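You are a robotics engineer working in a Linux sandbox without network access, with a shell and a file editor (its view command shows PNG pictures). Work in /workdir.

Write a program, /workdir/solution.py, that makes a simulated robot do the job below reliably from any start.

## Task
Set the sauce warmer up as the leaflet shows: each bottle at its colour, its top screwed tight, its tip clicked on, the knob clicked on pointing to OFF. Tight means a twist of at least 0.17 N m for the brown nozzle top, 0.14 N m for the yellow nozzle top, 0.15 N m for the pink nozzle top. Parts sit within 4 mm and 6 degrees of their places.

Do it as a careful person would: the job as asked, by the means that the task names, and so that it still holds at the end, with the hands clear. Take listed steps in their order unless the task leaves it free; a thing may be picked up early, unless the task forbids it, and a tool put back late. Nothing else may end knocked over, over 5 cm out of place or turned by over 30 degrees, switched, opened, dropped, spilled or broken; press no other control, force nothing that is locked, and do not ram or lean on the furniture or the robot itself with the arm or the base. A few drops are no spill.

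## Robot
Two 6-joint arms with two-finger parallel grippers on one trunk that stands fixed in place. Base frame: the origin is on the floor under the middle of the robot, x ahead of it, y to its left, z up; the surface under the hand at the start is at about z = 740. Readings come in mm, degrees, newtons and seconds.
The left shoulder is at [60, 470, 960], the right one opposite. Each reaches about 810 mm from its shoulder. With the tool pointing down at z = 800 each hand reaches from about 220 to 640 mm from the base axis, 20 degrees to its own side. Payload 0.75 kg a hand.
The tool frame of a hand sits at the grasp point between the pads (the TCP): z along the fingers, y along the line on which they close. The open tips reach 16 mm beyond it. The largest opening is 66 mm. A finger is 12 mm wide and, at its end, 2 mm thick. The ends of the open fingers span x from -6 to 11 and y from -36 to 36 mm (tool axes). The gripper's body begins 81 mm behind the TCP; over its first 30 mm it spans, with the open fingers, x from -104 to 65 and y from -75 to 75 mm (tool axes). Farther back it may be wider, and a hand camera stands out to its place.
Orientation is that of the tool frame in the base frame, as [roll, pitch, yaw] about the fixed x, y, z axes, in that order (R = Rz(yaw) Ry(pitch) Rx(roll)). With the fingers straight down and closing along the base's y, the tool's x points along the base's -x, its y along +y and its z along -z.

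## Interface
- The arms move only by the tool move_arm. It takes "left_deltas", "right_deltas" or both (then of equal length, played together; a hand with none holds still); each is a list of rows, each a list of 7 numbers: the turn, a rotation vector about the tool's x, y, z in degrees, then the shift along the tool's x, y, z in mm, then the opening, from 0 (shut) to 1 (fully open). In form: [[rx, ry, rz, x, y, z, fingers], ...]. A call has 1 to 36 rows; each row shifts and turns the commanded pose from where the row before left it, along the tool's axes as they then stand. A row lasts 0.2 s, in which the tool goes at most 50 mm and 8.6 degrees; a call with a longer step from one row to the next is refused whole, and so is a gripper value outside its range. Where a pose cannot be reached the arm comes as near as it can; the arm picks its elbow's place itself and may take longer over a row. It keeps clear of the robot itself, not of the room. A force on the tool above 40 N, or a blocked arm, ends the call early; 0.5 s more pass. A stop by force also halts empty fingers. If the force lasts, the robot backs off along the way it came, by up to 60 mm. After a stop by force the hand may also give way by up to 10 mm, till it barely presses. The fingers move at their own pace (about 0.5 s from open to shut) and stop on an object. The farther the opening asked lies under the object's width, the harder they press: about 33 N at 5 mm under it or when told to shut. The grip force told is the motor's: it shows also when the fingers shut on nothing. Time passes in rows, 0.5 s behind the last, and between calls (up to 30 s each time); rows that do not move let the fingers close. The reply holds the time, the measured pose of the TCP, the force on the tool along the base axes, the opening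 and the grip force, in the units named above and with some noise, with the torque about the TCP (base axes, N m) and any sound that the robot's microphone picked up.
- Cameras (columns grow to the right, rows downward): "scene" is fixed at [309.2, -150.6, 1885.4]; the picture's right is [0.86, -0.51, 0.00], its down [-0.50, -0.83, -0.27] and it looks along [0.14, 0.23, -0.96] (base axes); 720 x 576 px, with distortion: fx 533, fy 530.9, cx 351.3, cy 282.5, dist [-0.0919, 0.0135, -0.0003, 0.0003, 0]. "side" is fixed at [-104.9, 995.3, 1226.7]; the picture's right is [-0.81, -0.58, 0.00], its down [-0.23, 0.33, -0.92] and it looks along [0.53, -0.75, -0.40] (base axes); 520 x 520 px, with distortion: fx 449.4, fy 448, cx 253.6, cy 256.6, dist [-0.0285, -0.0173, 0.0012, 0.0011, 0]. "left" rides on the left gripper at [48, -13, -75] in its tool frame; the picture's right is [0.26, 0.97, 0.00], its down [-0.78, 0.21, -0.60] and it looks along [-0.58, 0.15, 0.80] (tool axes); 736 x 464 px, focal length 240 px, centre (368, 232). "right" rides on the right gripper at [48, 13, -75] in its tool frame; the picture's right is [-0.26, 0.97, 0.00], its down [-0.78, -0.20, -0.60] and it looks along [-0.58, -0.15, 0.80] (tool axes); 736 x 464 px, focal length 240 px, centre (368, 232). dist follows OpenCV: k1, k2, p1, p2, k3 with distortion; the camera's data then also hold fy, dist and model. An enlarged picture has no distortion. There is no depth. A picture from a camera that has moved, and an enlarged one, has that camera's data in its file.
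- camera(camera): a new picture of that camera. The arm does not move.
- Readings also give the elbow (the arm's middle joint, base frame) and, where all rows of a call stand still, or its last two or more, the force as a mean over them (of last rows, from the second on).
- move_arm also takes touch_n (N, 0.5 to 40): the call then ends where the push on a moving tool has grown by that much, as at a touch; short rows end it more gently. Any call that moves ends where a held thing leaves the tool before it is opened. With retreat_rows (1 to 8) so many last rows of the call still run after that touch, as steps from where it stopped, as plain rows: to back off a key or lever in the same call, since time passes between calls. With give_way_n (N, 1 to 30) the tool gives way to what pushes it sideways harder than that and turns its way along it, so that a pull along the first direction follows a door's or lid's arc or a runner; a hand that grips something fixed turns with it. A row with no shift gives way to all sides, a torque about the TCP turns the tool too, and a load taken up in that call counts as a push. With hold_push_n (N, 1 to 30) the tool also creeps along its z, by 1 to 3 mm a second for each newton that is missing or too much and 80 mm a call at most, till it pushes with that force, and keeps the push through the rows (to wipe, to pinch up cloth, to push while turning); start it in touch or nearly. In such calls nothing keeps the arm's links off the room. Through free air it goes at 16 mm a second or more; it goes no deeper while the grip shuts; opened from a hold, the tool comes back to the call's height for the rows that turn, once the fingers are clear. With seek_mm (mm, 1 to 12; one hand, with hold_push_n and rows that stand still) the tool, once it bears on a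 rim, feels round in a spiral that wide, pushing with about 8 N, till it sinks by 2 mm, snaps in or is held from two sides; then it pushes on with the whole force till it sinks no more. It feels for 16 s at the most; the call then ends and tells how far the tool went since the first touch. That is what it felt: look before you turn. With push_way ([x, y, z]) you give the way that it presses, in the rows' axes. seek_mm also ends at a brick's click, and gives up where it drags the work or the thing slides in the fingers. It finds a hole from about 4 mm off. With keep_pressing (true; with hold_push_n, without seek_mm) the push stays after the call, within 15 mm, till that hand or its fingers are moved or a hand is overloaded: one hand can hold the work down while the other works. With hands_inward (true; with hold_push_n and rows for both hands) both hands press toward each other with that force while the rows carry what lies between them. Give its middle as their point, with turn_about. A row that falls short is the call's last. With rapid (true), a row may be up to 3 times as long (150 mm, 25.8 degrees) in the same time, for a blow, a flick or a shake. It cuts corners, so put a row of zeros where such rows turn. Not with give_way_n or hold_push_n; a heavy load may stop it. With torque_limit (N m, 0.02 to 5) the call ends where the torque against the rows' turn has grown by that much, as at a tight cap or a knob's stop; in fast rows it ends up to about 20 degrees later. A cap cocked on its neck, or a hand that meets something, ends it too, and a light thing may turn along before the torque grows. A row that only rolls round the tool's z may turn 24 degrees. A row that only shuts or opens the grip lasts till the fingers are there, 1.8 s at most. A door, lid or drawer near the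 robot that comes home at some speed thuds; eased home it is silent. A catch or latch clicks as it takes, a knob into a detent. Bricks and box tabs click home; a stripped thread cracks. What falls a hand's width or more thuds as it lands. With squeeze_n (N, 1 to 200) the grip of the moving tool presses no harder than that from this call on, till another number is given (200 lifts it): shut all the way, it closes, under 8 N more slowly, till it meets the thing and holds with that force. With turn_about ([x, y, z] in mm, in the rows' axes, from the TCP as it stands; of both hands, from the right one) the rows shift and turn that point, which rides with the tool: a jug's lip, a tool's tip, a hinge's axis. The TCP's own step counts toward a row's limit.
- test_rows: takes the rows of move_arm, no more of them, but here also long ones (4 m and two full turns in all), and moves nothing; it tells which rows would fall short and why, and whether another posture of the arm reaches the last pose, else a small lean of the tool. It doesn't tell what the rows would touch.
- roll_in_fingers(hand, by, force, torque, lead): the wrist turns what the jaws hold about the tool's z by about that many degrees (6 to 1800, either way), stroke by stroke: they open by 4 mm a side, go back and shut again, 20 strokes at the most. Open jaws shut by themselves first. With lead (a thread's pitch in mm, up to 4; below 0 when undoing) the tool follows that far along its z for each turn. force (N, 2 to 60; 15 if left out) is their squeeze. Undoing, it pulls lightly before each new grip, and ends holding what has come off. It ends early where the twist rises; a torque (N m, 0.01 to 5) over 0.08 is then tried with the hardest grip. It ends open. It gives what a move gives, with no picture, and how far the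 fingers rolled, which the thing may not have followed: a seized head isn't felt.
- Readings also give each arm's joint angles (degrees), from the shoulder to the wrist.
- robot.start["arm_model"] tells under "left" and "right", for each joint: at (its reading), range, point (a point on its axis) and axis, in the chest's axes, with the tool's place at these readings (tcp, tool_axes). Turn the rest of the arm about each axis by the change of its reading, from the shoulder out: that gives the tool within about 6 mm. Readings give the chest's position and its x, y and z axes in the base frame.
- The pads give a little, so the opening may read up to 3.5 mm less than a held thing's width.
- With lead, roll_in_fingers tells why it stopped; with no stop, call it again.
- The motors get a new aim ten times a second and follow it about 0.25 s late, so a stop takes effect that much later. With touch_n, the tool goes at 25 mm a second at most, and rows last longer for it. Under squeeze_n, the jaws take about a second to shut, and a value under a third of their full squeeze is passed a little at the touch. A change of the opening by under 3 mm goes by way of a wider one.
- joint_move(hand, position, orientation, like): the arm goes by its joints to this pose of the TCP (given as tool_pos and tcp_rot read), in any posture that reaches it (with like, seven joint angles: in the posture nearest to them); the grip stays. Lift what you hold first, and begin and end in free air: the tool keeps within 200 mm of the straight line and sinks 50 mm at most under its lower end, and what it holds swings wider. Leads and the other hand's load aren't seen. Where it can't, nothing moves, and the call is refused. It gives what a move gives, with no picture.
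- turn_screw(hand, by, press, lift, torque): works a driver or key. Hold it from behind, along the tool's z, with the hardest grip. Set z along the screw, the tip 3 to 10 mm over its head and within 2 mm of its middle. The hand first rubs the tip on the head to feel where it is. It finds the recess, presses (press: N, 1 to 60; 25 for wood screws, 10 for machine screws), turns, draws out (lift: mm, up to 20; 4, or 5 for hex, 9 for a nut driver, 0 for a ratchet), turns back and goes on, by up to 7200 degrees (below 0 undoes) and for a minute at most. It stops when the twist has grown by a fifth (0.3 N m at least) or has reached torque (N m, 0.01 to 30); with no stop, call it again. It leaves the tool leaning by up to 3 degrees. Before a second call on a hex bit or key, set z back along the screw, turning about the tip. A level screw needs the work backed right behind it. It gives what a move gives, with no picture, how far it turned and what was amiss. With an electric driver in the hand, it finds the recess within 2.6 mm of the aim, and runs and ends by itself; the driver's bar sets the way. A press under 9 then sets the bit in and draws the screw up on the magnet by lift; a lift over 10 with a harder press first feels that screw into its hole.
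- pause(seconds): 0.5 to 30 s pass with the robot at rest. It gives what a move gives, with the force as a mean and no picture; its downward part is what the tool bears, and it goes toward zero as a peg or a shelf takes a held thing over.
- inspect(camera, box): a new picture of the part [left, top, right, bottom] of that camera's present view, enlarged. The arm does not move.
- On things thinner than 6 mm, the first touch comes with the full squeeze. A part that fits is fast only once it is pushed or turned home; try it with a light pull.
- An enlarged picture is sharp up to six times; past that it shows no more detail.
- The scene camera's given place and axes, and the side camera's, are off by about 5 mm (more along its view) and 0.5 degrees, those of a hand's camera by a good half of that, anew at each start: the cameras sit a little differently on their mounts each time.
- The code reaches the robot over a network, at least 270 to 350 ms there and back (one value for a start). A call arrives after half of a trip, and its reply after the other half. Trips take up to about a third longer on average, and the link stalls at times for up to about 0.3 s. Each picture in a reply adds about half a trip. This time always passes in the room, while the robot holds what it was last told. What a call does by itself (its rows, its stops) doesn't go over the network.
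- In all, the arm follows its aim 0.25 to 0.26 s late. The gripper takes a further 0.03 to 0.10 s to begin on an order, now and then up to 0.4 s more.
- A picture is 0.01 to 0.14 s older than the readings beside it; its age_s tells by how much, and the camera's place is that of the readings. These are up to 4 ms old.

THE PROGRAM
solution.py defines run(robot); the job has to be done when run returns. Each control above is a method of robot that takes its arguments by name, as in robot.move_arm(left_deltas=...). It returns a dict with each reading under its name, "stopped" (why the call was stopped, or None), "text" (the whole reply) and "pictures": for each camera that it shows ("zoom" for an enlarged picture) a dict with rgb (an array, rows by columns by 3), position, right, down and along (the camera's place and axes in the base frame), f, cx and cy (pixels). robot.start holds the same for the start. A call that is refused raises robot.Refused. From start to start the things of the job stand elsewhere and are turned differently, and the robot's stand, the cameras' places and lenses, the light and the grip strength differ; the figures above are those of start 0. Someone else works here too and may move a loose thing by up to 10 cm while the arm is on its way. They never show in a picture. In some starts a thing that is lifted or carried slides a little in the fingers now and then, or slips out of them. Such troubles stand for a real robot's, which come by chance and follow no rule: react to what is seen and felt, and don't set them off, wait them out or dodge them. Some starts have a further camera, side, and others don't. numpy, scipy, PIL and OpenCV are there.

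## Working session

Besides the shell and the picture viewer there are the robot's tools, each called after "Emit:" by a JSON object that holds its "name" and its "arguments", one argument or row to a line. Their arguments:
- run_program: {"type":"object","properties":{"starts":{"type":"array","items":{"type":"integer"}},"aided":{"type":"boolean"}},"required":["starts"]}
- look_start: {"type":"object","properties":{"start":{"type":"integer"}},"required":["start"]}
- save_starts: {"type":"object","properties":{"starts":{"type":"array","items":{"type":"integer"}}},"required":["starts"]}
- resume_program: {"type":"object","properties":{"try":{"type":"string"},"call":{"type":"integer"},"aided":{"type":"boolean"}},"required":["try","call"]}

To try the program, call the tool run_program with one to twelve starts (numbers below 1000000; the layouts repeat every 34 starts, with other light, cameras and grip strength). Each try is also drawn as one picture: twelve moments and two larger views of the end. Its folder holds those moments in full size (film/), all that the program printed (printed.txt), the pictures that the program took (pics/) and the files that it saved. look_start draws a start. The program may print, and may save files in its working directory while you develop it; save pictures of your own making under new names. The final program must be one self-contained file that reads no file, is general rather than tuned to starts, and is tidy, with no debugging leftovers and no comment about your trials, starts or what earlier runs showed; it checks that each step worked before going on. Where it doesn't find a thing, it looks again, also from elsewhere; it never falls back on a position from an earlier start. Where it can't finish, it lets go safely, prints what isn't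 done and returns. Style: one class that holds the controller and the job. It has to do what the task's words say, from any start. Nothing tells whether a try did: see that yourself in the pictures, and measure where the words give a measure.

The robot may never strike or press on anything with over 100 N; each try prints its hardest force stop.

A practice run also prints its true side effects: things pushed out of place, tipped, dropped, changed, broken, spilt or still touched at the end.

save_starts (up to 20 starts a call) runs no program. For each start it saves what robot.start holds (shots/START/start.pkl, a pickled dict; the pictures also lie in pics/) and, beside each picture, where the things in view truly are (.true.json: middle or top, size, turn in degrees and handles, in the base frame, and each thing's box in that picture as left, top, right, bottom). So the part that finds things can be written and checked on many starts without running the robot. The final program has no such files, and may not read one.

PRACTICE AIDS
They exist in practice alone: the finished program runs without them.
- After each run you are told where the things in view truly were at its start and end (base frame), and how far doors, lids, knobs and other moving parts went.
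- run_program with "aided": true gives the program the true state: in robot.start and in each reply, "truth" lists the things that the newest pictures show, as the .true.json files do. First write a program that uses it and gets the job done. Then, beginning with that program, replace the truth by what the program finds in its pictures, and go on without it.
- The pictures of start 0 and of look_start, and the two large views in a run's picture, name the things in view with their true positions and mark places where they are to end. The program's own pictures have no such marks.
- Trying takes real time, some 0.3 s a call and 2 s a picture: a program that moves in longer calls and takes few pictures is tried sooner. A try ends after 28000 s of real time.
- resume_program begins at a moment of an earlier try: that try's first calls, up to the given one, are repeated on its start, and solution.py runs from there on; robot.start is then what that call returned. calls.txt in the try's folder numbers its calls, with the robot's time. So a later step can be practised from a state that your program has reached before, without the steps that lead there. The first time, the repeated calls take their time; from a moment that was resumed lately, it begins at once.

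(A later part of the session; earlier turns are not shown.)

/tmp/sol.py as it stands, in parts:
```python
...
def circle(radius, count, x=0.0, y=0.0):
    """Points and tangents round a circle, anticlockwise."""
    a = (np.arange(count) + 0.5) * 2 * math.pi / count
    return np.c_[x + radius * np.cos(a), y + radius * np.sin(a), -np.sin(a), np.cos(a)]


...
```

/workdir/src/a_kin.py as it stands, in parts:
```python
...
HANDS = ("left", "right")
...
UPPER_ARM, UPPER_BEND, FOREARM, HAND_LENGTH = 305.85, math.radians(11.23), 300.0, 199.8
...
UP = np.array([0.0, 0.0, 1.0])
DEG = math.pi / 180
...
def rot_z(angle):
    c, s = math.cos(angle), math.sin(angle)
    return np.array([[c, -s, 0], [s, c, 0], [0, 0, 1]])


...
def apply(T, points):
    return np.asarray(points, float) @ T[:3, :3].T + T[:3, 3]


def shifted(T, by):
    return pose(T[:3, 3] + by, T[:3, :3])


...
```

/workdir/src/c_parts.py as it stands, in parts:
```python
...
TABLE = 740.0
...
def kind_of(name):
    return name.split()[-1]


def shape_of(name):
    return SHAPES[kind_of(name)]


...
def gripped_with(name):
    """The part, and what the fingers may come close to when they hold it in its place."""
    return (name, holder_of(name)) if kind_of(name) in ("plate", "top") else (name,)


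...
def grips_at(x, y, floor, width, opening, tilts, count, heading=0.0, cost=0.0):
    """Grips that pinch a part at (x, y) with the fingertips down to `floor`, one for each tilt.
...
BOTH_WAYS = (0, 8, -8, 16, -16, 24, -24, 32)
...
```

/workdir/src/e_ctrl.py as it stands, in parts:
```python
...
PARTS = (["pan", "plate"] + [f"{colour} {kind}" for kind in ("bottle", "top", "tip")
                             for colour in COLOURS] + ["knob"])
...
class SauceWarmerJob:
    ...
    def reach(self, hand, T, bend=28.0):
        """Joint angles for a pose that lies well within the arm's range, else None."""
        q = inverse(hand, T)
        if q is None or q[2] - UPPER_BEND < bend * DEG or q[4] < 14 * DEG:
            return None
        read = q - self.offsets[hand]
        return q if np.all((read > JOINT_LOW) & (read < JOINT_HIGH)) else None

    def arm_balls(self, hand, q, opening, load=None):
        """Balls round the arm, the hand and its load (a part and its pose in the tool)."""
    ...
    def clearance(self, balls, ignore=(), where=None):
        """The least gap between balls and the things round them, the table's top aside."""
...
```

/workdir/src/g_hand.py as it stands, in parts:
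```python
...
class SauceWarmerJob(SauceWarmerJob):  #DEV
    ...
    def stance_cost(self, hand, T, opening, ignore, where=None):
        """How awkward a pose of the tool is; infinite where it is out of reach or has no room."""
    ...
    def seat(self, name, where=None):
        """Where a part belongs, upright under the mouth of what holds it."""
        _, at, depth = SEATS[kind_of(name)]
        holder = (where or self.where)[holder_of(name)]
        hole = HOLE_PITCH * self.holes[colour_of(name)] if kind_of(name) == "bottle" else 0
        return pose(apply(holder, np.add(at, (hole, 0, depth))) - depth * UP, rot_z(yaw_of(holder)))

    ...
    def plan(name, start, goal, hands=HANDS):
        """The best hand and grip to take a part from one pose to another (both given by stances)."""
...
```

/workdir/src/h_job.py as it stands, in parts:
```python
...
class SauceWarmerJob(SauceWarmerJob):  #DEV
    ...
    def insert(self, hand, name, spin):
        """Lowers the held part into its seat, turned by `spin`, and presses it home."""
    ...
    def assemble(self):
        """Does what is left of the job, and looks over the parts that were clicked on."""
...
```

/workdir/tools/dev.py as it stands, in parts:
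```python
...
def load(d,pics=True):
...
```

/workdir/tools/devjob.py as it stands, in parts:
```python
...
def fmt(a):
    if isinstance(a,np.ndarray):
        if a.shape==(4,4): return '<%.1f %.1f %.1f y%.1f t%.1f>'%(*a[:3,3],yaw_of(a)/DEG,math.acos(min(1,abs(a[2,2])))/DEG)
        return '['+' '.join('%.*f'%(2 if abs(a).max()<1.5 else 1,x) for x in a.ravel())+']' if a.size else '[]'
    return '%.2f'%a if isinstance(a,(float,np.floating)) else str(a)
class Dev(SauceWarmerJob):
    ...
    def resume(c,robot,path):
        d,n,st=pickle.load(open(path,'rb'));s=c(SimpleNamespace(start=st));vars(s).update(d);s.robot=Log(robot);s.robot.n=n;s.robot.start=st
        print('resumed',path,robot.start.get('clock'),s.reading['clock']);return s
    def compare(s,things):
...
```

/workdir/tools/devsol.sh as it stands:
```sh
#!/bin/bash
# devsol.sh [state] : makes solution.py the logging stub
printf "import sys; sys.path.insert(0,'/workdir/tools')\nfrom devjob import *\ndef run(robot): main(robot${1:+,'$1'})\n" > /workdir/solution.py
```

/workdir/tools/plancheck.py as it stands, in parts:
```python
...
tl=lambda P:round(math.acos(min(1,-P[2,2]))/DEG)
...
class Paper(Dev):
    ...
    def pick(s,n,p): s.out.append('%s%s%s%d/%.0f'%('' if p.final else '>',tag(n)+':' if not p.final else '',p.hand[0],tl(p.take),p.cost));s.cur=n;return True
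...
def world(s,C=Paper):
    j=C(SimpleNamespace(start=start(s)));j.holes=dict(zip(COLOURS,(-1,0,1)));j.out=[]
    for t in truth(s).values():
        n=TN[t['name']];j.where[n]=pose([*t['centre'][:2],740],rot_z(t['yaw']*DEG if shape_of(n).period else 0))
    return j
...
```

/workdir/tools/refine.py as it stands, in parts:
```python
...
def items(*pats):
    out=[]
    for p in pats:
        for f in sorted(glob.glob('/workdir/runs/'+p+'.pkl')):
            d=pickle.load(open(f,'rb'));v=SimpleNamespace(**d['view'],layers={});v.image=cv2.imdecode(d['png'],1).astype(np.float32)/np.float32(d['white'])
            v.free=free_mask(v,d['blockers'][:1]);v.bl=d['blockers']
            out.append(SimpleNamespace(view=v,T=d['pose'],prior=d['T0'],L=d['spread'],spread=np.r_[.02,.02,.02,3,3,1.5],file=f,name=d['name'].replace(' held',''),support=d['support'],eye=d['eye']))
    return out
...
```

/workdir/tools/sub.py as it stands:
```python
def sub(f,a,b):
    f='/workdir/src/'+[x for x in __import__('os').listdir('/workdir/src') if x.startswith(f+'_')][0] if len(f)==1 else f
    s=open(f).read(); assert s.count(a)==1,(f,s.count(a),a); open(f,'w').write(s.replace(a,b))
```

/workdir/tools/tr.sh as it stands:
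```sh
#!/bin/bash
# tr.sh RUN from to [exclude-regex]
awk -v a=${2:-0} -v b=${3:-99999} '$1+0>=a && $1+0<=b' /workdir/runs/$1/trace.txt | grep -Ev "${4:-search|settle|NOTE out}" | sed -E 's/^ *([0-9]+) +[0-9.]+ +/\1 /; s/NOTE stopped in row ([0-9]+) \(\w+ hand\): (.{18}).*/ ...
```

View /workdir/runs/030_start149/film.png

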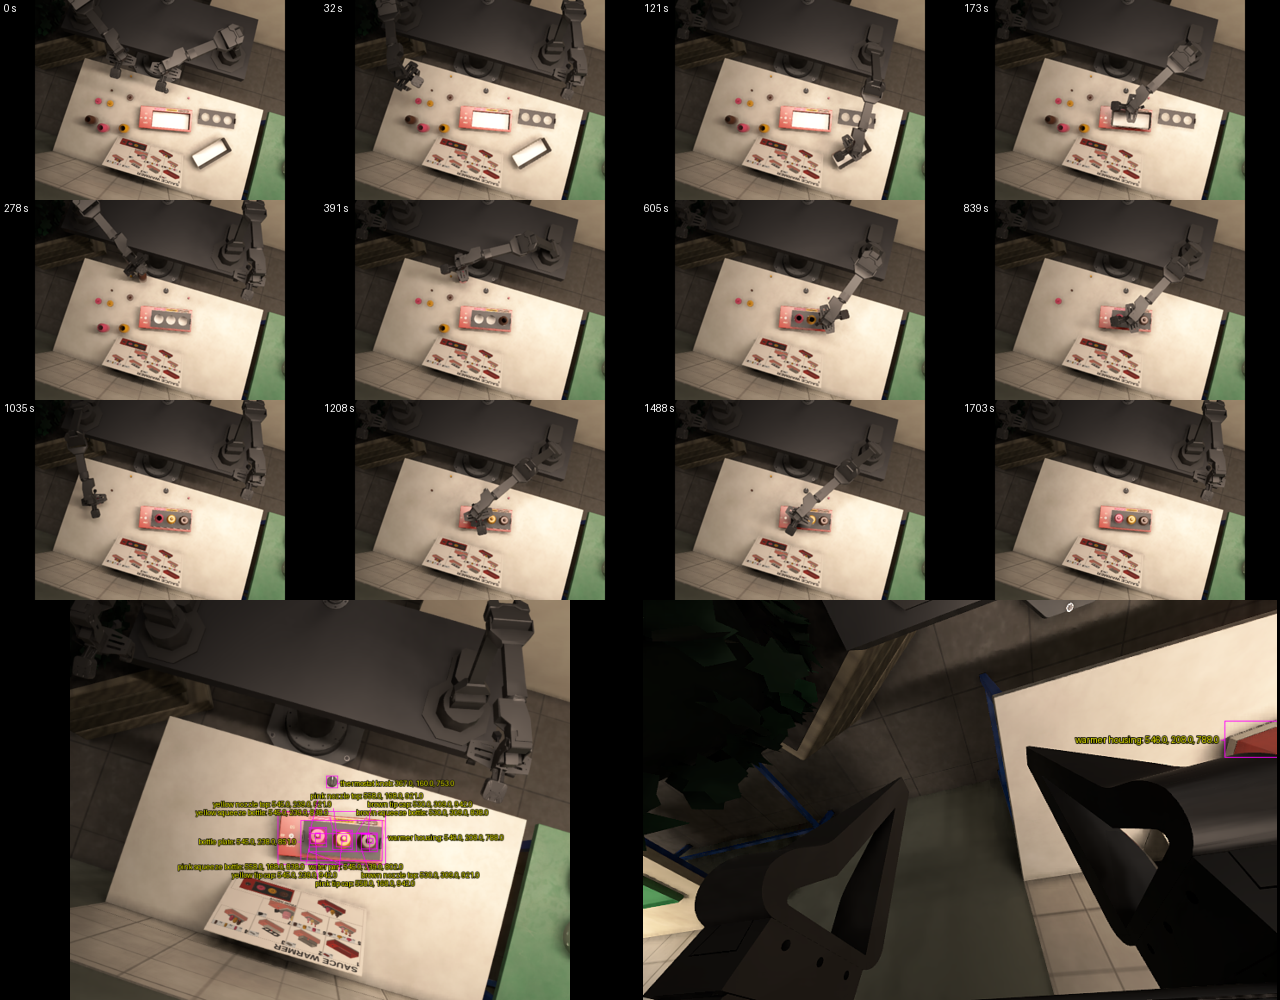

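```bash
cd /workdir; cp solution.py /tmp/solution_030.py; cat tools/plancheck.py tools/truth.py; python3 tools/plancheck.py 13; cat src/a_kin.py | sed -n 50,129p
```

```text
import sys; sys.path.insert(0,'/workdir/tools')
from devjob import *
from truth import truth,start
tl=lambda P:round(math.acos(min(1,-P[2,2]))/DEG)
tag=lambda n:n[0]+kind_of(n)[:2]
class Paper(Dev):
    """the job's planning alone"""
    def trace(s,*a): pass
    def save(s,*a): pass
    def pick(s,n,p): s.out.append('%s%s%s%d/%.0f'%('' if p.final else '>',tag(n)+':' if not p.final else '',p.hand[0],tl(p.take),p.cost));s.cur=n;return True
    def set_down(s,h,spot,o): s.where[s.cur]=spot
    def slide_warmer(s,g): s.out.append('SLIDE%s'%(inv(s.where['housing'])@g)[:2,3].round());s.where['housing']=g;return True
    def find_warmer(s): return 'left'
    def check_seated(s,*a,**k): pass
    def place(s,n):
        if n in s.where: s.fetch(n)
        else: s.out.append(tag(n)+'?')
        s.where[n]=s.seat(n);s.fitted.append(n)
        if kind_of(n)=='top':
            a,b=(s.plan_stroke(n,x) for x in (LONG_STROKE,SHORT_STROKE));s.out[-1]+='(%s%d,%d;%s%d,%d)'%(a.hand[0],tl(a.poses[0]),(len(a.poses)-1)*8,b.hand[0],tl(b.poses[0]),(len(b.poses)-1)*4) if tl(a.poses[0]) or len(a.poses)<36 else '';s.where[n]=shifted(s.where[n],-6*UP)
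def world(s,C=Paper):
    j=C(SimpleNamespace(start=start(s)));j.holes=dict(zip(COLOURS,(-1,0,1)));j.out=[]
    for t in truth(s).values():
        n=TN[t['name']];j.where[n]=pose([*t['centre'][:2],740],rot_z(t['yaw']*DEG if shape_of(n).period else 0))
    return j
if __name__=='__main__':
  for s in map(int,sys.argv[1:]):
    j=world(s);t=time.time()
    try: j.assemble()
    except RuntimeError as e: j.out.append('FAIL '+str(e))
    print(s,*j.out,'%.0fs'%(time.time()-t),flush=True)
import json,glob,pickle
def truth(s):
    T={}
    for f in sorted(glob.glob(f'/workdir/shots/{s}/pics/*.true.json')):
        for t in json.load(open(f))['things']:
            T.setdefault(t['name'],t)
    return T
def start(s): return pickle.load(open(f'/workdir/shots/{s}/start.pkl','rb'))
13 l0/5 l0/1 >bbo:r30/5 l0/1 >ybo:r60/10 l0/1 >pbo:r40/9 l6/2 l30/4 >yto:r4/2 l0/1 >pto:r0/3 l12/2(l12,136;l8,40) >bti:r0/2 l0/1 l16/3 l10/3 l24/11 9s

def pose(position=(0, 0, 0), rotation=None):
    T = np.eye(4)
    T[:3, 3] = position
    if rotation is not None:
        T[:3, :3] = rotation
    return T


def turns(vectors):
    """Many poses at once, from rotation vectors."""
    poses = np.tile(np.eye(4), (len(vectors), 1, 1))
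    poses[:, :3, :3] = Rotation.from_rotvec(vectors).as_matrix()
    return poses


def spins(angles):
    """Many poses at once, from turns about z."""
    poses = np.tile(np.eye(4, dtype=np.float32), (len(angles), 1, 1))
    poses[:, 0, 0] = poses[:, 1, 1] = np.cos(angles)
    poses[:, 1, 0] = np.sin(angles)
    poses[:, 0, 1] = -poses[:, 1, 0]
    return poses


def inv(T):
    return pose(-T[:3, :3].T @ T[:3, 3], T[:3, :3].T)


def apply(T, points):
    return np.asarray(points, float) @ T[:3, :3].T + T[:3, 3]


def shifted(T, by):
    return pose(T[:3, 3] + by, T[:3, :3])


def yaw_of(T):
    return math.atan2(T[1, 0], T[0, 0])


def forward(hand, q, with_axes=False):
    """Tool pose for joint angles; with_axes also gives each joint's axis and a point on it."""
    waist = rot_z(q[0])
    elbow = SHOULDER[hand] + UPPER_ARM * (waist @ rot_y(q[1] + UPPER_BEND))[:, 2]
    fore = waist @ rot_y(q[1] + q[2]) @ rot_z(q[3])
    wrist = elbow + FOREARM * fore[:, 2]
    tool = fore @ rot_y(q[4]) @ rot_z(q[5])
    T = pose(wrist + HAND_LENGTH * tool[:, 2], tool)
    if not with_axes:
        return T
    axes = np.array([UP, waist[:, 1], waist[:, 1], fore[:, 2], fore[:, 1], tool[:, 2]])
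    return T, axes, np.array([SHOULDER[hand], SHOULDER[hand], elbow, wrist, wrist, wrist])


def jacobian(hand, q):
    T, axes, points = forward(hand, q, True)
    return np.vstack([np.cross(axes, T[:3, 3] - points).T, axes.T])


def inverse(hand, T):
    """Joint angles (elbow up, wrist bent down) for a tool pose, or None when out of reach."""
    wrist = T[:3, 3] - HAND_LENGTH * T[:3, 2] - SHOULDER[hand]
    cosine = (wrist @ wrist - UPPER_ARM ** 2 - FOREARM ** 2) / (2 * UPPER_ARM * FOREARM)
    if abs(cosine) > 1:
        return None
    bend = math.acos(cosine)
    lean = math.atan2(math.hypot(wrist[0], wrist[1]), wrist[2])
    lean -= math.atan2(FOREARM * math.sin(bend), UPPER_ARM + FOREARM * cosine)
    q = [math.atan2(wrist[1], wrist[0]), lean - UPPER_BEND, bend + UPPER_BEND]
    R = (rot_z(q[0]) @ rot_y(q[1] + q[2])).T @ T[:3, :3]
    return np.array(q + [math.atan2(R[1, 2], R[0, 2]), math.acos(np.clip(R[2, 2], -1, 1)),
                         math.atan2(R[2, 1], -R[2, 0])])


def tool_down(heading, tilt=0.0, towards=None):
    """Tool axes with the fingers down and the camera looking along `heading`; with `tilt` the
    fingers point out by that much in the direction `towards`."""
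    towards = heading if towards is None else towards
    return rot_z(towards) @ rot_y(-tilt) @ rot_z(heading - towards) @ rot_y(math.pi)
```

```bash
cd /workdir && (python3 tools/plancheck.py $(seq 0 16) > /tmp/pc1.txt & python3 tools/plancheck.py $(seq 17 33) > /tmp/pc2.txt; wait); cat /tmp/pc1.txt /tmp/pc2.txt | awk '{print $1, $(NF-1)}' | tr '\n' ';'; echo; cat > /tmp/knobgap.py <<'E'
import sys; sys.path.insert(0,'/workdir/tools')
from plancheck import *
for s in map(int,sys.argv[1:]):
    j=world(s)
    for n in PARTS[:-1]:
        j.where[n]=j.seat(n);j.fitted.append(n)
        if kind_of(n)=='top': j.where[n]=shifted(j.where[n],-6*UP)
    G=j.seat('knob');out=[]
    print(s,fmt(j.where['housing']),fmt(G))
    for kind,gs in (('bar',grips_at(0, 0, 14, 9.6, 28, range(-64,65,8), 2, 90)),('rim',grips_at(0, 0, 2.5, 33.8, 50, range(0,85,6), 72))):
      for g in gs:
        for h in HANDS:
            b=[]
            for P,a in zip(g.poses,g.spins):
                T=G@P;q=j.reach(h,T,20)
                if q is None or j.reach(h,shifted(T,18*UP),12) is None: continue
                balls=j.arm_balls(h,q,g.opening);b.append((j.clearance(balls,('knob',)),a/DEG,(q[2]-UPPER_BEND)/DEG,j.stance_cost(h,T,g.opening,('knob',))))
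            if b and max(b)[0]>-3: out.append('%s %s%d gap %.1f sp %.0f bend %.0f c %.1f'%(kind,h[0],tl(P),*max(b)))
    print('  '+' | '.join(out))
E
python3 /tmp/knobgap.py 13
```

```text
0 l24/8;1 l24/8;2 r32/8;3 r16/8;4 l24/9;5 r16/8;6 r32/8;7 r24/10;8 r16/7;9 l24/9;10 r24/8;11 l24/8;12 l8/9;13 l24/11;14 l24/11;15 l24/9;16 l24/8;17 l24/7;18 r16/7;19 l16/7;20 l24/9;21 l24/8;22 l24/9;23 r16/9;24 l16/10;25 l24/8;26 l24/10;27 l24/8;28 r16/7;29 l24/11;30 r38/11;31 r16/7;32 l24/8;33 l24/8;
13 <546.0 208.0 740.0 y-78.0 t0.0> <576.6 92.8 827.0 y-78.0 t0.0>
  bar l56 gap 2.4 sp 180 bend 55 c 6.1 | bar l48 gap 2.8 sp 180 bend 51 c 5.3 | bar l40 gap 2.8 sp 180 bend 45 c 5.3 | bar l32 gap 2.8 sp 180 bend 38 c 5.7 | bar l24 gap 2.8 sp 180 bend 26 c 6.8 | bar l24 gap 2.8 sp 0 bend 24 c 6.1 | bar l32 gap 2.8 sp 0 bend 36 c 5.2 | bar l40 gap 2.8 sp 0 bend 44 c 5.0 | bar l48 gap 2.8 sp 0 bend 50 c 5.3 | bar l56 gap 2.8 sp 0 bend 54 c 5.6 | bar l64 gap 2.4 sp 0 bend 57 c 6.8 | rim l42 gap -2.3 sp 105 bend 26 c inf | rim l48 gap -0.4 sp 105 bend 29 c inf | rim l54 gap 0.0 sp 105 bend 32 c inf | rim r54 gap 6.7 sp 135 bend 21 c 3.7 | rim l60 gap -1.8 sp 105 bend 33 c inf | rim r60 gap 6.5 sp 140 bend 27 c 3.6 | rim l66 gap -1.4 sp 105 bend 34 c inf | rim r66 gap 6.4 sp 145 bend 29 c 4.1 | rim l72 gap -1.5 sp 105 bend 34 c inf | rim r72 gap 6.2 sp 145 bend 33 c 4.7 | rim r78 gap 4.7 sp 140 bend 39 c 6.3 | rim r84 gap -2.4 sp 115 bend 42 c inf
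```

```bash
cd /workdir && python3 - <<'E'
import sys; sys.path.insert(0,'tools')
from sub import sub
sub('c','''(grips_at(0, 0, 14, 9.6, 28, BOTH_WAYS, 2, 90)
                  + grips_at(0, 0, 2.5, 33.8, 50, (0, 8, 16, 24, 32, 38, 48), 24, cost=3))}''',
'''(grips_at(0, 0, 14, 9.6, 24, BOTH_WAYS + (-32, 40, -40, 48, -48), 2, 90)
                  + grips_at(0, 0, 2.5, 33.8, 50, (0, 8, 16, 24, 32, 38, 48, 58), 24, cost=3))}''')
sub('g','''        """How awkward a pose of the tool is; infinite where it is out of reach or has no room."""''',
'''        """How awkward a pose of the tool is: over CRAMPED where it has hardly room, infinite where
        it has none or is out of reach."""''')
sub('g','''        if gap < 2 or np.min(balls[:, 2] - balls[:, 3]) < TABLE - 1.5:
            return np.inf
        return (12 / gap + 15 * abs(T[2, 1]) + max(0, 42 - (q[2] - UPPER_BEND) / DEG) / 12
                + (q[5] / 2) ** 2 + (q[3] / 1.5) ** 2)''',
'''        if gap < -1.5 or np.min(balls[:, 2] - balls[:, 3]) < TABLE - 1.5:
            return np.inf
        return ((12 / gap if gap > 2 else CRAMPED + 12 - 3 * gap) + 15 * abs(T[2, 1])
                + max(0, 42 - (q[2] - UPPER_BEND) / DEG) / 12 + (q[5] / 2) ** 2 + (q[3] / 1.5) ** 2)''')
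sub('g','''                or self.stance_cost(hand, T, plan.grip.opening, gripped_with(name)) == np.inf):''',
'''                or self.stance_cost(hand, T, plan.grip.opening, gripped_with(name)) > plan.cost + 20):''')
sub('g','''            if plan.cost == np.inf:
                break
            if self.pick(name, plan):''','''            if plan.cost > CRAMPED:
                break
            if self.pick(name, plan):''')
sub('h','''                     < np.inf and self.reach(hand, self.where[name] @ P, 25) is not None for P in poses]''',
'''                     < CRAMPED and self.reach(hand, self.where[name] @ P, 25) is not None for P in poses]''')
sub('e','''STROKE_OPENING = 52.0
''','''STROKE_OPENING = 52.0
CRAMPED = 50.0
''')
E
cat > tools/shake.py <<'E'
"""paper runs with one thing moved at random by up to 10 cm"""
import sys; sys.path.insert(0,'/workdir/tools')
from plancheck import *
def foot(n,T):
    b=shape_of(n);p=apply(T,b.corners)[:,:2].astype(np.float32);return cv2.convexHull(p)
def moved(seed,names):
    rng=np.random.default_rng(seed);j=world(seed%34)
    n=rng.choice([x for x in names if x in j.where])
    for _ in range(300):
        d=rot_z(rng.uniform(0,7))[:,0]*rng.uniform(50,100);T=shifted(j.where[n],d);F=foot(n,T)
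        if F[:,0,0].min()<235: continue
        big=cv2.convexHull(np.vstack([F+np.float32(c) for c in circle(8,8)]))
        if all(cv2.intersectConvexConvex(big,foot(o,U))[0]<=0 for o,U in j.where.items() if o!=n): j.where[n]=T;return j,n,d
    return j,n,d*0
if __name__=='__main__':
  names=['housing'] if sys.argv[1]=='h' else PARTS
  for s in map(int,sys.argv[2:]):
    j,n,d=moved(s,names);t=time.time();T=j.where[n]
    try: j.assemble()
    except RuntimeError as e: j.out.append('FAIL '+str(e))
    print(s,s%34,n,d[:2].round(),T[:2,3].round(),*j.out,'%.0fs'%(time.time()-t),flush=True)
E
(timeout 560 python3 tools/shake.py h $(seq 0 33) > /tmp/sh1.txt & timeout 560 python3 tools/shake.py h $(seq 34 67) > /tmp/sh2.txt; wait); wc -l /tmp/sh?.txt; grep -hE "FAIL|/[2-9][0-9]" /tmp/sh1.txt /tmp/sh2.txt
```

```text
0 /tmp/sh1.txt
0 /tmp/sh2.txt
0 totalTraceback (most recent call last):
  File "/workdir/tools/shake.py", line 18, in <module>
    j,n,d=moved(s,names);t=time.time();T=j.where[n]
          ~~~~~^^^^^^^^^
  File "/workdir/tools/shake.py", line 12, in moved
    big=cv2.convexHull(np.vstack([F+np.float32(c) for c in circle(8,8)]))
                                  ~^~~~~~~~~~~~~~
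ValueError: operands could not be broadcast together with shapes (8,1,2) (4,) 
Traceback (most recent call last):
  File "/workdir/tools/shake.py", line 18, in <module>
    j,n,d=moved(s,names);t=time.time();T=j.where[n]
          ~~~~~^^^^^^^^^
  File "/workdir/tools/shake.py", line 12, in moved
    big=cv2.convexHull(np.vstack([F+np.float32(c) for c in circle(8,8)]))
                                  ~^~~~~~~~~~~~~~
ValueError: operands could not be broadcast together with shapes (6,1,2) (4,) 
```

```bash
cd /workdir && sed -i 's/np.float32(c) for/np.float32(c[:2]) for/' tools/shake.py; (timeout 560 python3 tools/shake.py h $(seq 0 33) > /tmp/sh1.txt & timeout 560 python3 tools/shake.py h $(seq 34 67) > /tmp/sh2.txt; wait); wc -l /tmp/sh?.txt; grep -hE "FAIL|/[2-9][0-9]" /tmp/sh1.txt /tmp/sh2.txt
```

```text
   34 /tmp/sh1.txt
   34 /tmp/sh2.txt
   68 total
10 10 housing [-15.  55.] [455.  95.] l0/5 l0/1 >bbo:r0/2 l0/1 r40/7 r30/5 l12/2 >yto:r0/2 l0/1 r30/6(l4,104;l4,40) >bti:r0/2 l0/2 >yti:r0/3 l0/2 FAIL no hand can get at the pink tip or its place 11s
13 13 housing [ 90. -21.] [636. 187.] l8/6 l16/2 >bbo:r30/6 l12/3 >pbo:r40/11 l30/5 >ybo:r60/14 l20/4 l30/4(l12,120;l8,40) >yto:r4/5 l22/4(l30,104;l22,40) >pto:r0/6 l30/6(l30,40;l30,40) >bti:r0/4 l16/3 l27/4 l38/7 FAIL no hand can get at the knob or its place 6s
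44 10 housing [41. 48.] [511.  88.] l0/5 l0/1 >bbo:r0/2 l0/1 >ybo:r0/2 l6/2 r40/6 l12/2 >yto:r0/3 l8/2(l4,104;l4,40) r38/7(l22,88;l16,40) >bti:r0/2 l0/2 >yti:r0/4 l10/3 FAIL no hand can get at the pink tip or its place 11s
```

```bash
cd /workdir && ls runs/029_start108/*.pkl; tools/tr.sh 029_start108 60 76 settle | cut -c1-220; python3 - <<'E'
import pickle,sys
sys.path.insert(0,'/workdir/tools')
from devjob import *
p='/workdir/runs/029_start108/state_failed73.pkl'
d,n,st=pickle.load(open(p,'rb'))
print(d.keys(),d['held'].keys(),d['where'].keys(),d['retrying'])
E
```

```text
runs/029_start108/log.pkl
runs/029_start108/state_failed137.pkl
runs/029_start108/state_failed194.pkl
runs/029_start108/state_failed251.pkl
runs/029_start108/state_failed73.pkl
runs/029_start108/state_pan.pkl
runs/029_start108/state_survey.pkl
63 measure pan 0.88 0.60 <490.8 136.4 761.0 y-86.2 t0.8> [-1.8 1.9 1.8] 
63 seated pan [-1.3 1.9 1.8] 2.59 0.01
63 SAVED pan
63 plan plate 0.75 left True <35.5 -2.0 20.7 y90.0 t0.0> <492.0 136.4 834.8 y93.8 t0.0>
65 measure plate 0.81 0.81 <330.2 321.5 741.0 y86.4 t0.1> [-1.3 1.5 1.0] 
70 shut 15.60 33.20 [0.69 0.53 -0.55]
72 held plate 0.79 0.40 [0.45 -0.14 0.25] [0.18 -0.17 0.02] 15.60
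73 STOP 17 the held thing lef
73 LOST plate <492.6 135.6 868.3 y94.0 t0.2>
73 FAILED lose:96 < send:109 < follow:131 < travel:270 < place:143 < assemble:257 < work:290 the plate slipped out of the left hand
73 SAVED failed73
dict_keys(['reading', 'white', 'offsets', 'mounts', 'aim', 'ways', 'extra', 'jaws', 'where', 'held', 'fallen', 'heard', 'holes', 'missed', 'fitted', 'turned', 'home', 'retrying']) dict_keys([]) dict_keys(['housing', 'leaflet', 'pink bottle', 'yellow bottle', 'brown bottle', 'pink top', 'yellow top', 'brown top', 'knob', 'pink tip', 'yellow tip', 'brown tip', 'pan']) False
```

```bash
cd /workdir && python3 - <<'E'
import sys; sys.path.insert(0,'tools')
from sub import sub
sub('tools/devjob.py',"print('resumed',path,","s.retrying='failed' in path;print('resumed',path,")
E
tools/devsol.sh 029_start108/state_failed73.pkl
```

```text
(no output)
```

Emit:
{"name": "resume_program", "arguments": {
  "try": "029_start108",
  "call": 73,
  "aided": true
}}

```text
start 108: the program ran to its end; ended at 2099 s after 1019 calls; force stops 8, the hardest at 40 N; side effects: none; picture: runs/031_start108/film.png
truly, at the start (base frame, mm): warmer housing middle [495.0, 105.0, 788.0], turned -86.0 degrees; water pan middle [557.0, 459.0, 782.0], turned 108.0 degrees; bottle plate middle [334.0, 323.0, 757.0], turned -93.0 degrees; brown squeeze bottle middle [639.0, -358.0, 814.0], turned 149.0 degrees; yellow squeeze bottle middle [528.0, -183.0, 814.0], turned -111.0 degrees; pink squeeze bottle middle [509.0, -287.0, 814.0], turned 41.0 degrees; brown nozzle top middle [414.0, -120.0, 761.0], turned -173.0 degrees; brown tip cap middle [607.0, -259.0, 749.0], turned 142.0 degrees; yellow nozzle top middle [431.0, -200.0, 761.0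], turned 2.0 degrees; yellow tip cap middle [588.0, -152.0, 749.0], turned 177.0 degrees; pink nozzle top middle [327.0, -292.0, 761.0], turned 73.0 degrees; pink tip cap middle [274.0, 34.0, 749.0], turned -118.0 degrees; thermostat knob middle [305.0, 146.0, 753.0], turned -17.0 degrees
truly, at the end (base frame, mm): warmer housing middle [495.0, 105.0, 788.0], turned -86.0 degrees; water pan middle [497.0, 136.0, 802.0], turned 94.0 degrees; bottle plate middle [496.0, 138.0, 851.0], turned -86.0 degrees; brown squeeze bottle middle [492.0, 210.0, 842.0], turned -64.0 degrees; yellow squeeze bottle middle [495.0, 137.0, 838.0], turned 28.0 degrees; pink squeeze bottle middle [501.0, 68.0, 838.0], turned -170.0 degrees; brown nozzle top middle [472.0, 204.0, 922.0], turned -39.0 degrees; brown tip cap middle [319.0, 581.0, 749.0], turned 162.0 degrees; yellow nozzle top middle [495.0, 137.0, 921.0], turned -169.0 degrees; yellow tip cap middle [588.0, -152.0, 749.0], turned 177.0 degrees; pink nozzle top middle [501.0, 68.0, 921.0], turned -164.0 degrees; pink tip cap middle [274.0, 34.0, 749.0], turned -118.0 degrees; thermostat knob middle [305.0, 146.0, 753.0], turned -17.0 degrees
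resumed /workdir/runs/029_start108/state_failed73.pkl 171.7 171.7
Trouble: the right arm was stopped in row 1 (right hand): the force on the tool passed its limit at 40 N (the readings are from after the stop); the commanded pose is now the measured one.
Trouble: the pink bottle isn't where it was.
Trouble: the pink top slipped out of the right hand.
Trouble: the brown top isn't where it was.
Trouble: the brown tip doesn't go in.
Trouble: the brown tip doesn't go in.
Trouble: the brown tip doesn't go in.
Not done: the brown tip isn't fitted.
Not done: the yellow tip isn't fitted.
Not done: the pink tip isn't fitted.
Not done: the knob isn't fitted.
fitted 8 real 1765 cpu 68
```

```bash
cd /workdir; tools/tr.sh 031_start108 73 330 "settle|held|sunk" | cut -c1-190
```

```text
78 measure housing 0.77 0.39 <489.0 102.0 739.4 y-86.2 t0.1> [0.12 -0.03 0.17] 
85 TRUE plate [483.0, 168.0, 851.0] y-87.0 t0
85 search plate 0.07 <575.9 249.0 740.0 y157.7 t0.0>
85 search fallen plate 0.53 <480.6 164.3 836.0 y93.0 t5.2>
85 plan plate 1.14 left True <35.5 -2.0 20.7 y90.0 t0.0> <492.0 136.4 834.8 y93.8 t0.0>
87 measure plate 0.45 0.80 <479.7 164.9 835.3 y92.9 t5.0> [-0.84 0.62 -0.67] 
90 shut 15.60 33.30 [-1.3 0.2 -1.7]
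100 home [ 1.8 -1.  -0.2] <492.0 171.0 853.8 y-175.7 t4.6> F [-14.7 9.4 6.7] Mz 0.114 op 15.60
106 measure plate 0.82 0.82 <494.3 134.3 835.0 y-85.9 t0.2> [2.3 -2.1 0.2] 
106 seated plate [2.3 -2.1 0.2] 0.46 0.26
106 SAVED plate
106 plan brown bottle 2.44 right False <0.6 0.2 114.5 y-165.0 t6.0> <336.0 -0.0 740.0 y30.0 t0.0>
109 measure brown bottle 0.79 1.00 <632.1 -363.4 739.1 y0.0 t0.1> [0.30 0.46 -0.85] 
115 shut 49.20 32.50 [-0.8 0.3 2.6]
123 set down [0.82 -0.32 -0.23]
127 plan brown bottle 1.24 left True <0.5 -1.9 113.7 y105.0 t0.0> <489.2 205.2 764.0 y4.1 t0.0>
130 measure brown bottle 0.90 1.00 <337.9 0.4 738.2 y30.0 t0.2> [0.5 0.4 -1.8] 
133 shut 49.00 32.80 [0.09 -0.05 -0.34]
138 measure plate 0.89 0.42 <494.3 134.4 834.8 y-85.9 t0.1> [0.04 0.05 -0.24] 
147 home [ 2.6 -0.4  1.1] <492.1 201.5 878.2 y109.2 t0.4> F [2.5 -2.7 5.5] Mz -0.040 op 49.00
153 measure brown bottle 0.89 0.82 <491.5 203.3 763.9 y-85.9 t0.1> [2.3 -1.9 0.2] 
153 seated brown bottle [2.2 -2.0 0.2] 0.20 0.00
153 SAVED brown bottle
153 plan yellow bottle 1.75 right False <1.7 1.0 113.7 y-150.0 t0.0> <336.0 -0.0 740.0 y15.0 t0.0>
156 measure yellow bottle 0.82 1.00 <521.4 -187.6 739.2 y-0.0 t0.0> [-0.15 -0.07 -0.78] 
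163 shut 50.10 33.30 [0.8 0.8 -1.9]
169 set down [-0.12 0.39 -0.03]
173 plan yellow bottle 1.14 left True <1.0 -1.7 113.7 y120.0 t0.0> <494.3 134.4 763.8 y4.1 t0.0>
176 measure yellow bottle 0.79 1.00 <337.0 -0.7 738.2 y15.0 t0.2> [1.0 0.4 -1.8] 
182 shut 50.10 32.90 [-0.3 0.8 -2.4]
187 measure plate 0.90 0.28 <495.2 133.0 834.7 y-86.2 t0.0> [0.92 -1.34 -0.09] 
193 home [-0.1  2.7 -0.4] <496.7 132.9 874.0 y123.8 t0.7> F [10.2 -7.2 10.7] Mz 0.023 op 50.10
199 measure yellow bottle 0.84 0.83 <495.6 134.5 763.3 y-86.2 t0.3> [0.46 1.49 -0.41] 
199 seated yellow bottle [0.3 1.9 -0.4] -0.27 -0.00
199 SAVED yellow bottle
199 plan pink bottle 6.76 right True <-4.6 -1.2 115.8 y-165.0 t30.0> <499.9 62.2 763.7 y48.8 t0.0>
202 measure pink bottle 0.83 0.88 <502.6 -291.3 740.0 y0.0 t0.1> [-0.00 0.58 0.05] 
208 shut 50.60 33.30 [-1.25 0.95 -0.74]
213 measure plate 0.78 0.28 <494.5 134.3 835.1 y-86.3 t0.1> [-0.75 1.23 0.36] 
217 STOP 3 the force on the t
219 STOP 3 the force on the t
222 STOP 1 the force on the t
222 FAILED glide:159 < insert:95 < place:144 < assemble:257 < work:290 the right arm was stopped in row 1 (right hand): the force on the tool passed its limit at 40 N (th
222 SAVED failed222
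230 set down [0.86 0.37 0.22]
237 measure housing 0.91 0.41 <488.9 101.8 739.4 y-86.2 t0.1> [-0.06 -0.20 0.03] 
237 plan pink bottle 2.69 left True <0.6 -0.4 115.1 y-30.0 t12.0> <499.0 63.4 764.2 y153.7 t0.0>
239 measure pink bottle 0.91 1.00 <279.4 -80.2 737.6 y135.0 t0.3> [1.0 -0.2 -2.4] 
244 shut 50.60 32.90 [0.20 -0.46 1.03]
249 measure plate 0.87 0.16 <493.5 132.8 834.7 y-86.2 t0.1> [-0.93 -1.45 -0.40] 
255 home [-2.4  1.2 -0.3] <496.0 63.4 879.7 y124.0 t12.6> F [8.3 -6.3 11.9] Mz -0.017 op 50.60
261 measure pink bottle 0.89 0.81 <497.0 63.4 763.1 y-86.2 t0.1> [-1.28 1.43 -0.58] 
261 seated pink bottle [-1.5 1.6 -0.6] -0.51 -0.00
261 SAVED pink bottle
261 plan brown top 6.77 left True <-5.6 3.2 23.5 y150.0 t38.0> <491.3 203.2 905.3 y-10.9 t0.0>
263 measure brown top 0.71 0.93 <407.3 -121.5 736.4 y0.0 t0.5> [-1.2 2.3 -3.6] 
271 shut 39.10 32.70 [1.7 -0.9 4.1]
276 measure brown bottle 0.90 0.62 <489.5 204.1 764.2 y-85.9 t0.3> [-1.8 0.9 0.4] 
282 home [-0.5  0.4 -0.2] <485.1 208.0 930.4 y138.9 t37.6> F [-3.8 1.6 8.1] Mz -0.049 op 39.10
288 measure brown top 0.69 1.00 <489.6 205.2 905.0 y-85.9 t0.6> [0.74 0.67 -0.63] 
288 seated brown top [0.53 0.81 -0.63] -0.40 -0.00
288 SAVED brown top
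288 stroke left 36 11 <0.0 0.0 21.7 y14.2 t0.0> <-0.0 -0.0 21.7 y-105.8 t0.0>
289 THREAD 0 bottle yaw 156 [494.0, 208.0, 927.0] 0
292 measure brown top 0.80 1.00 <489.4 204.9 904.5 y-85.9 t0.4> [0.22 -0.49 -0.45] 
292 seated brown top [0.14 -0.36 -0.45] -0.32 -0.00
298 pressed <489.7 204.2 924.5 y-71.6 t0.4> F [-1.6 0.8 12.7] Mz -0.019 op 38.90
299 turned 280 push 5 [ 1.7  0.8 -1.3] <491.0 205.9 922.6 y9.2 t0.4> F [-2.8 2.3 13.0] Mz -0.058 op 38.90
304 THREAD 277 bottle yaw 153 [494.0, 207.0, 925.0] 0
307 pressed <489.4 204.1 923.3 y-71.8 t0.2> F [-2.3 2.3 14.0] Mz 0.020 op 38.60
308 turned 560 push 5 [ 0.4 -1.8 -0.6] <489.7 203.4 921.0 y8.6 t0.3> F [2.2 -1.0 15.3] Mz -0.029 op 38.60
313 THREAD 189 bottle yaw 146 [494.0, 205.0, 923.0] 0
319 pressed <489.3 205.0 920.5 y-71.8 t0.2> F [-6.5 4.2 8.6] Mz -0.001 op 38.60
320 turned 840 push 5 [ 0.2 -0.3 -1. ] <489.5 204.9 919.3 y8.9 t0.4> F [-1.1 0.9 11.6] Mz -0.131 op 38.60
325 THREAD -19 bottle yaw 18 [496.0, 207.0, 921.0] 0
330 pressed <489.7 205.0 918.2 y168.3 t0.3> F [11.1 -5.6 29.6] Mz 0.042 op 38.90
```

View /workdir/runs/031_start108/film.png

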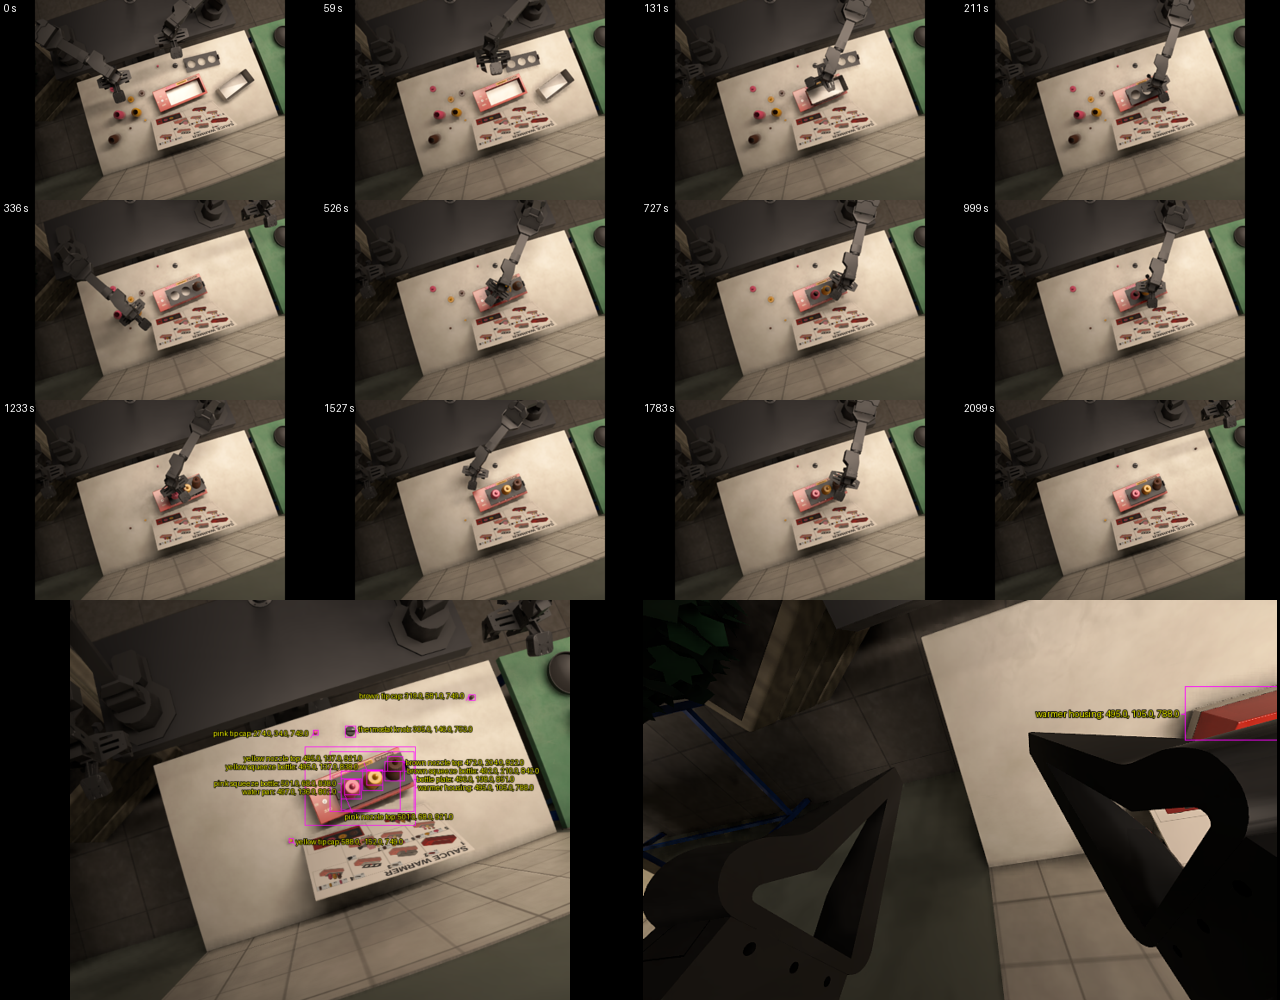

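```bash
cd /workdir && tools/tr.sh 031_start108 209 222 | cut -c1-190; echo; tools/tr.sh 031_start108 330 385 "settle" | cut -c1-170; echo; grep -nE "FAILED|LOST|search|TRUE|SAVED|plan " runs/031_start108/trace.txt | awk '$2>385' | cut -d: -f2- | cut -c1-200
```

```text
210 held pink bottle 0.80 0.96 [-0.67 0.00 -1.35] [-0.42 -0.37 0.03] 50.60
212 held pink bottle 0.76 0.96 [0.32 0.09 -0.12] [-0.10 0.34 0.00] 50.60
213 measure plate 0.78 0.28 <494.5 134.3 835.1 y-86.3 t0.1> [-0.75 1.23 0.36] 
217 STOP 3 the force on the t
219 STOP 3 the force on the t
220 held pink bottle 0.47 0.85 [-0.2 0.3 -4.3] [1.1 12.3 -0.1] 50.60
220 sunk -25.1 off [-10.  -15.4] <490.7 60.9 976.5 y-114.4 t33.2> F [6.5 8.8 3.8] Mz -0.052 op 50.60
222 STOP 1 the force on the t
222 FAILED glide:159 < insert:95 < place:144 < assemble:257 < work:290 the right arm was stopped in row 1 (right hand): the force on the tool passed its limit at 40 N (th
222 SAVED failed222

330 pressed <489.7 205.0 918.2 y168.3 t0.3> F [11.1 -5.6 29.6] Mz 0.042 op 38.90
331 turned 880 push 13 [ 0.2 -0.2 -2.2] <489.5 205.0 918.1 y129.5 t0.3> F [0.5 -0.3 26.3] Mz -0.229 op 38.90
335 THREAD -11 bottle yaw -11 [495.0, 206.0, 921.0] 0
339 pressed <489.6 205.0 919.3 y168.3 t0.0> F [3.0 -1.9 29.2] Mz 0.020 op 38.60
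340 STOP 3 the torque grew by
340 turned 888 push 14 [ 0.3 -0.1 -0.3] <489.6 205.1 919.9 y159.8 t0.1> F [6.2 -3.3 5.6] Mz 0.130 op 38.60
344 THREAD -6 bottle yaw -15 [495.0, 206.0, 921.0] 0
348 pressed <488.7 205.1 919.1 y168.1 t0.1> F [3.3 -1.3 27.5] Mz 0.020 op 38.60
349 turned 928 push 15 [-1.7  0.9 -1.6] <487.6 206.1 918.7 y129.6 t0.4> F [6.9 -4.7 31.9] Mz -0.281 op 38.60
353 THREAD -5 bottle yaw -53 [492.0, 207.0, 921.0] 0
357 pressed <489.6 205.4 917.9 y169.0 t0.1> F [-5.9 3.1 28.6] Mz 0.020 op 38.90
358 STOP 3 the torque grew by
358 turned 936 push 16 [-0.   0.  -1.5] <489.3 205.2 918.7 y161.5 t0.1> F [6.9 -4.9 5.9] Mz 0.069 op 38.90
362 THREAD -5 bottle yaw -60 [492.0, 207.0, 921.0] 0
365 pressed <488.2 205.9 919.5 y168.6 t0.1> F [-4.0 0.9 30.4] Mz 0.021 op 38.60
366 STOP 3 the torque grew by
366 turned 944 push 17 [-1.8  1.   0.2] <487.5 206.2 920.5 y160.7 t0.1> F [6.3 -3.2 6.2] Mz 0.029 op 38.60
370 THREAD -5 bottle yaw -68 [491.0, 208.0, 921.0] 0
373 measure brown top 0.84 1.00 <486.7 204.6 898.5 y-85.9 t0.1> [-2.2 0.1 -1.1] 
373 seated brown top [-2.2 0.1 -1.1] -1.09 0.00
373 SAVED tight brown top
373 plan yellow top 1.91 right False <1.7 1.0 21.7 y-150.0 t0.0> <290.0 -40.0 740.0 y30.0 t0.0>
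376 measure yellow top 0.80 1.00 <424.1 -204.1 738.4 y0.0 t0.2> [-0.3 -0.4 -1.6] 
382 shut 38.20 32.80 [-1.4 -1.0 -3.5]
384 held yellow top 0.73 0.94 [0.55 -0.07 -0.60] [0.05 -0.35 0.00] 38.20

 392  799.6 plan yellow top 1.22 left True <-0.5 -0.9 22.3 y60.0 t4.0> <495.4 135.3 904.7 y48.8 t0.0>
 414  842.2 SAVED yellow top
 512 1044.5 SAVED tight yellow top
 512 1044.5 plan pink top 6.88 right True <-1.7 6.2 23.5 y105.0 t38.0> <496.7 63.7 904.5 y123.8 t0.0>
 544 1111.5 FAILED look_at_seat:32 < insert:86 < place:144 < assemble:257 < work:290 the pink bottle isn't where it was
 544 1111.5 SAVED failed544
 547 1118.8 LOST pink top <396.4 -7.5 910.7 y173.2 t12.7>
 547 1118.8 FAILED lose:97 < send:110 < follow:132 < travel:272 < set_down:249 < put_aside:269 < free_hands:277 < work:289 the pink top slipped out of the right hand
 547 1118.8 SAVED failed547
 561 1150.1       TRUE pink top [499.0, 72.0, 927.0] y157.0 t0
 561 1150.1 search pink top 0.12 <267.9 19.5 740.0 y0.0 t0.0>
 561 1150.1 search fallen pink top 0.57 <488.3 64.0 909.4 y-140.0 t2.5>
 561 1150.1 plan pink top 3.21 left True <-0.4 -1.6 23.4 y-105.0 t16.0> <497.3 62.1 905.2 y-131.2 t0.0>
 587 1202.5 SAVED pink top
 727 1477.0 SAVED tight pink top
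 727 1477.0 plan brown tip 2.83 right False <0.8 0.2 22.4 y-165.0 t5.0> <336.9 -0.0 740.0 y30.0 t0.0>
 746 1516.1 plan brown tip 1.58 left True <1.0 -1.7 21.7 y120.0 t0.0> <486.7 204.6 931.3 y19.1 t0.0>
 760 1544.4 FAILED look_at_seat:32 < insert:86 < place:144 < assemble:257 < work:290 the brown top isn't where it was
 760 1544.4 SAVED failed760
 773 1570.1 plan brown tip 1.35 left True <1.4 -1.4 21.7 y135.0 t0.0> <486.7 204.6 931.3 y4.1 t0.0>
 861 1713.4 FAILED insert:97 < place:144 < assemble:257 < work:290 the brown tip doesn't go in
 861 1713.4 SAVED failed861
 873 1735.2 plan brown tip 1.35 left True <1.7 -1.0 21.7 y150.0 t0.0> <486.7 204.6 931.3 y-10.9 t0.0>
 965 1887.9 FAILED insert:97 < place:144 < assemble:257 < work:290 the brown tip doesn't go in
 965 1887.9 SAVED failed965
 978 1912.1 plan brown tip 1.35 left True <1.9 -0.5 21.7 y165.0 t0.0> <486.7 204.6 931.3 y-25.9 t0.0>
1078 2073.5 FAILED insert:97 < place:144 < assemble:257 < work:290 the brown tip doesn't go in
1078 2073.5 SAVED failed1078
```

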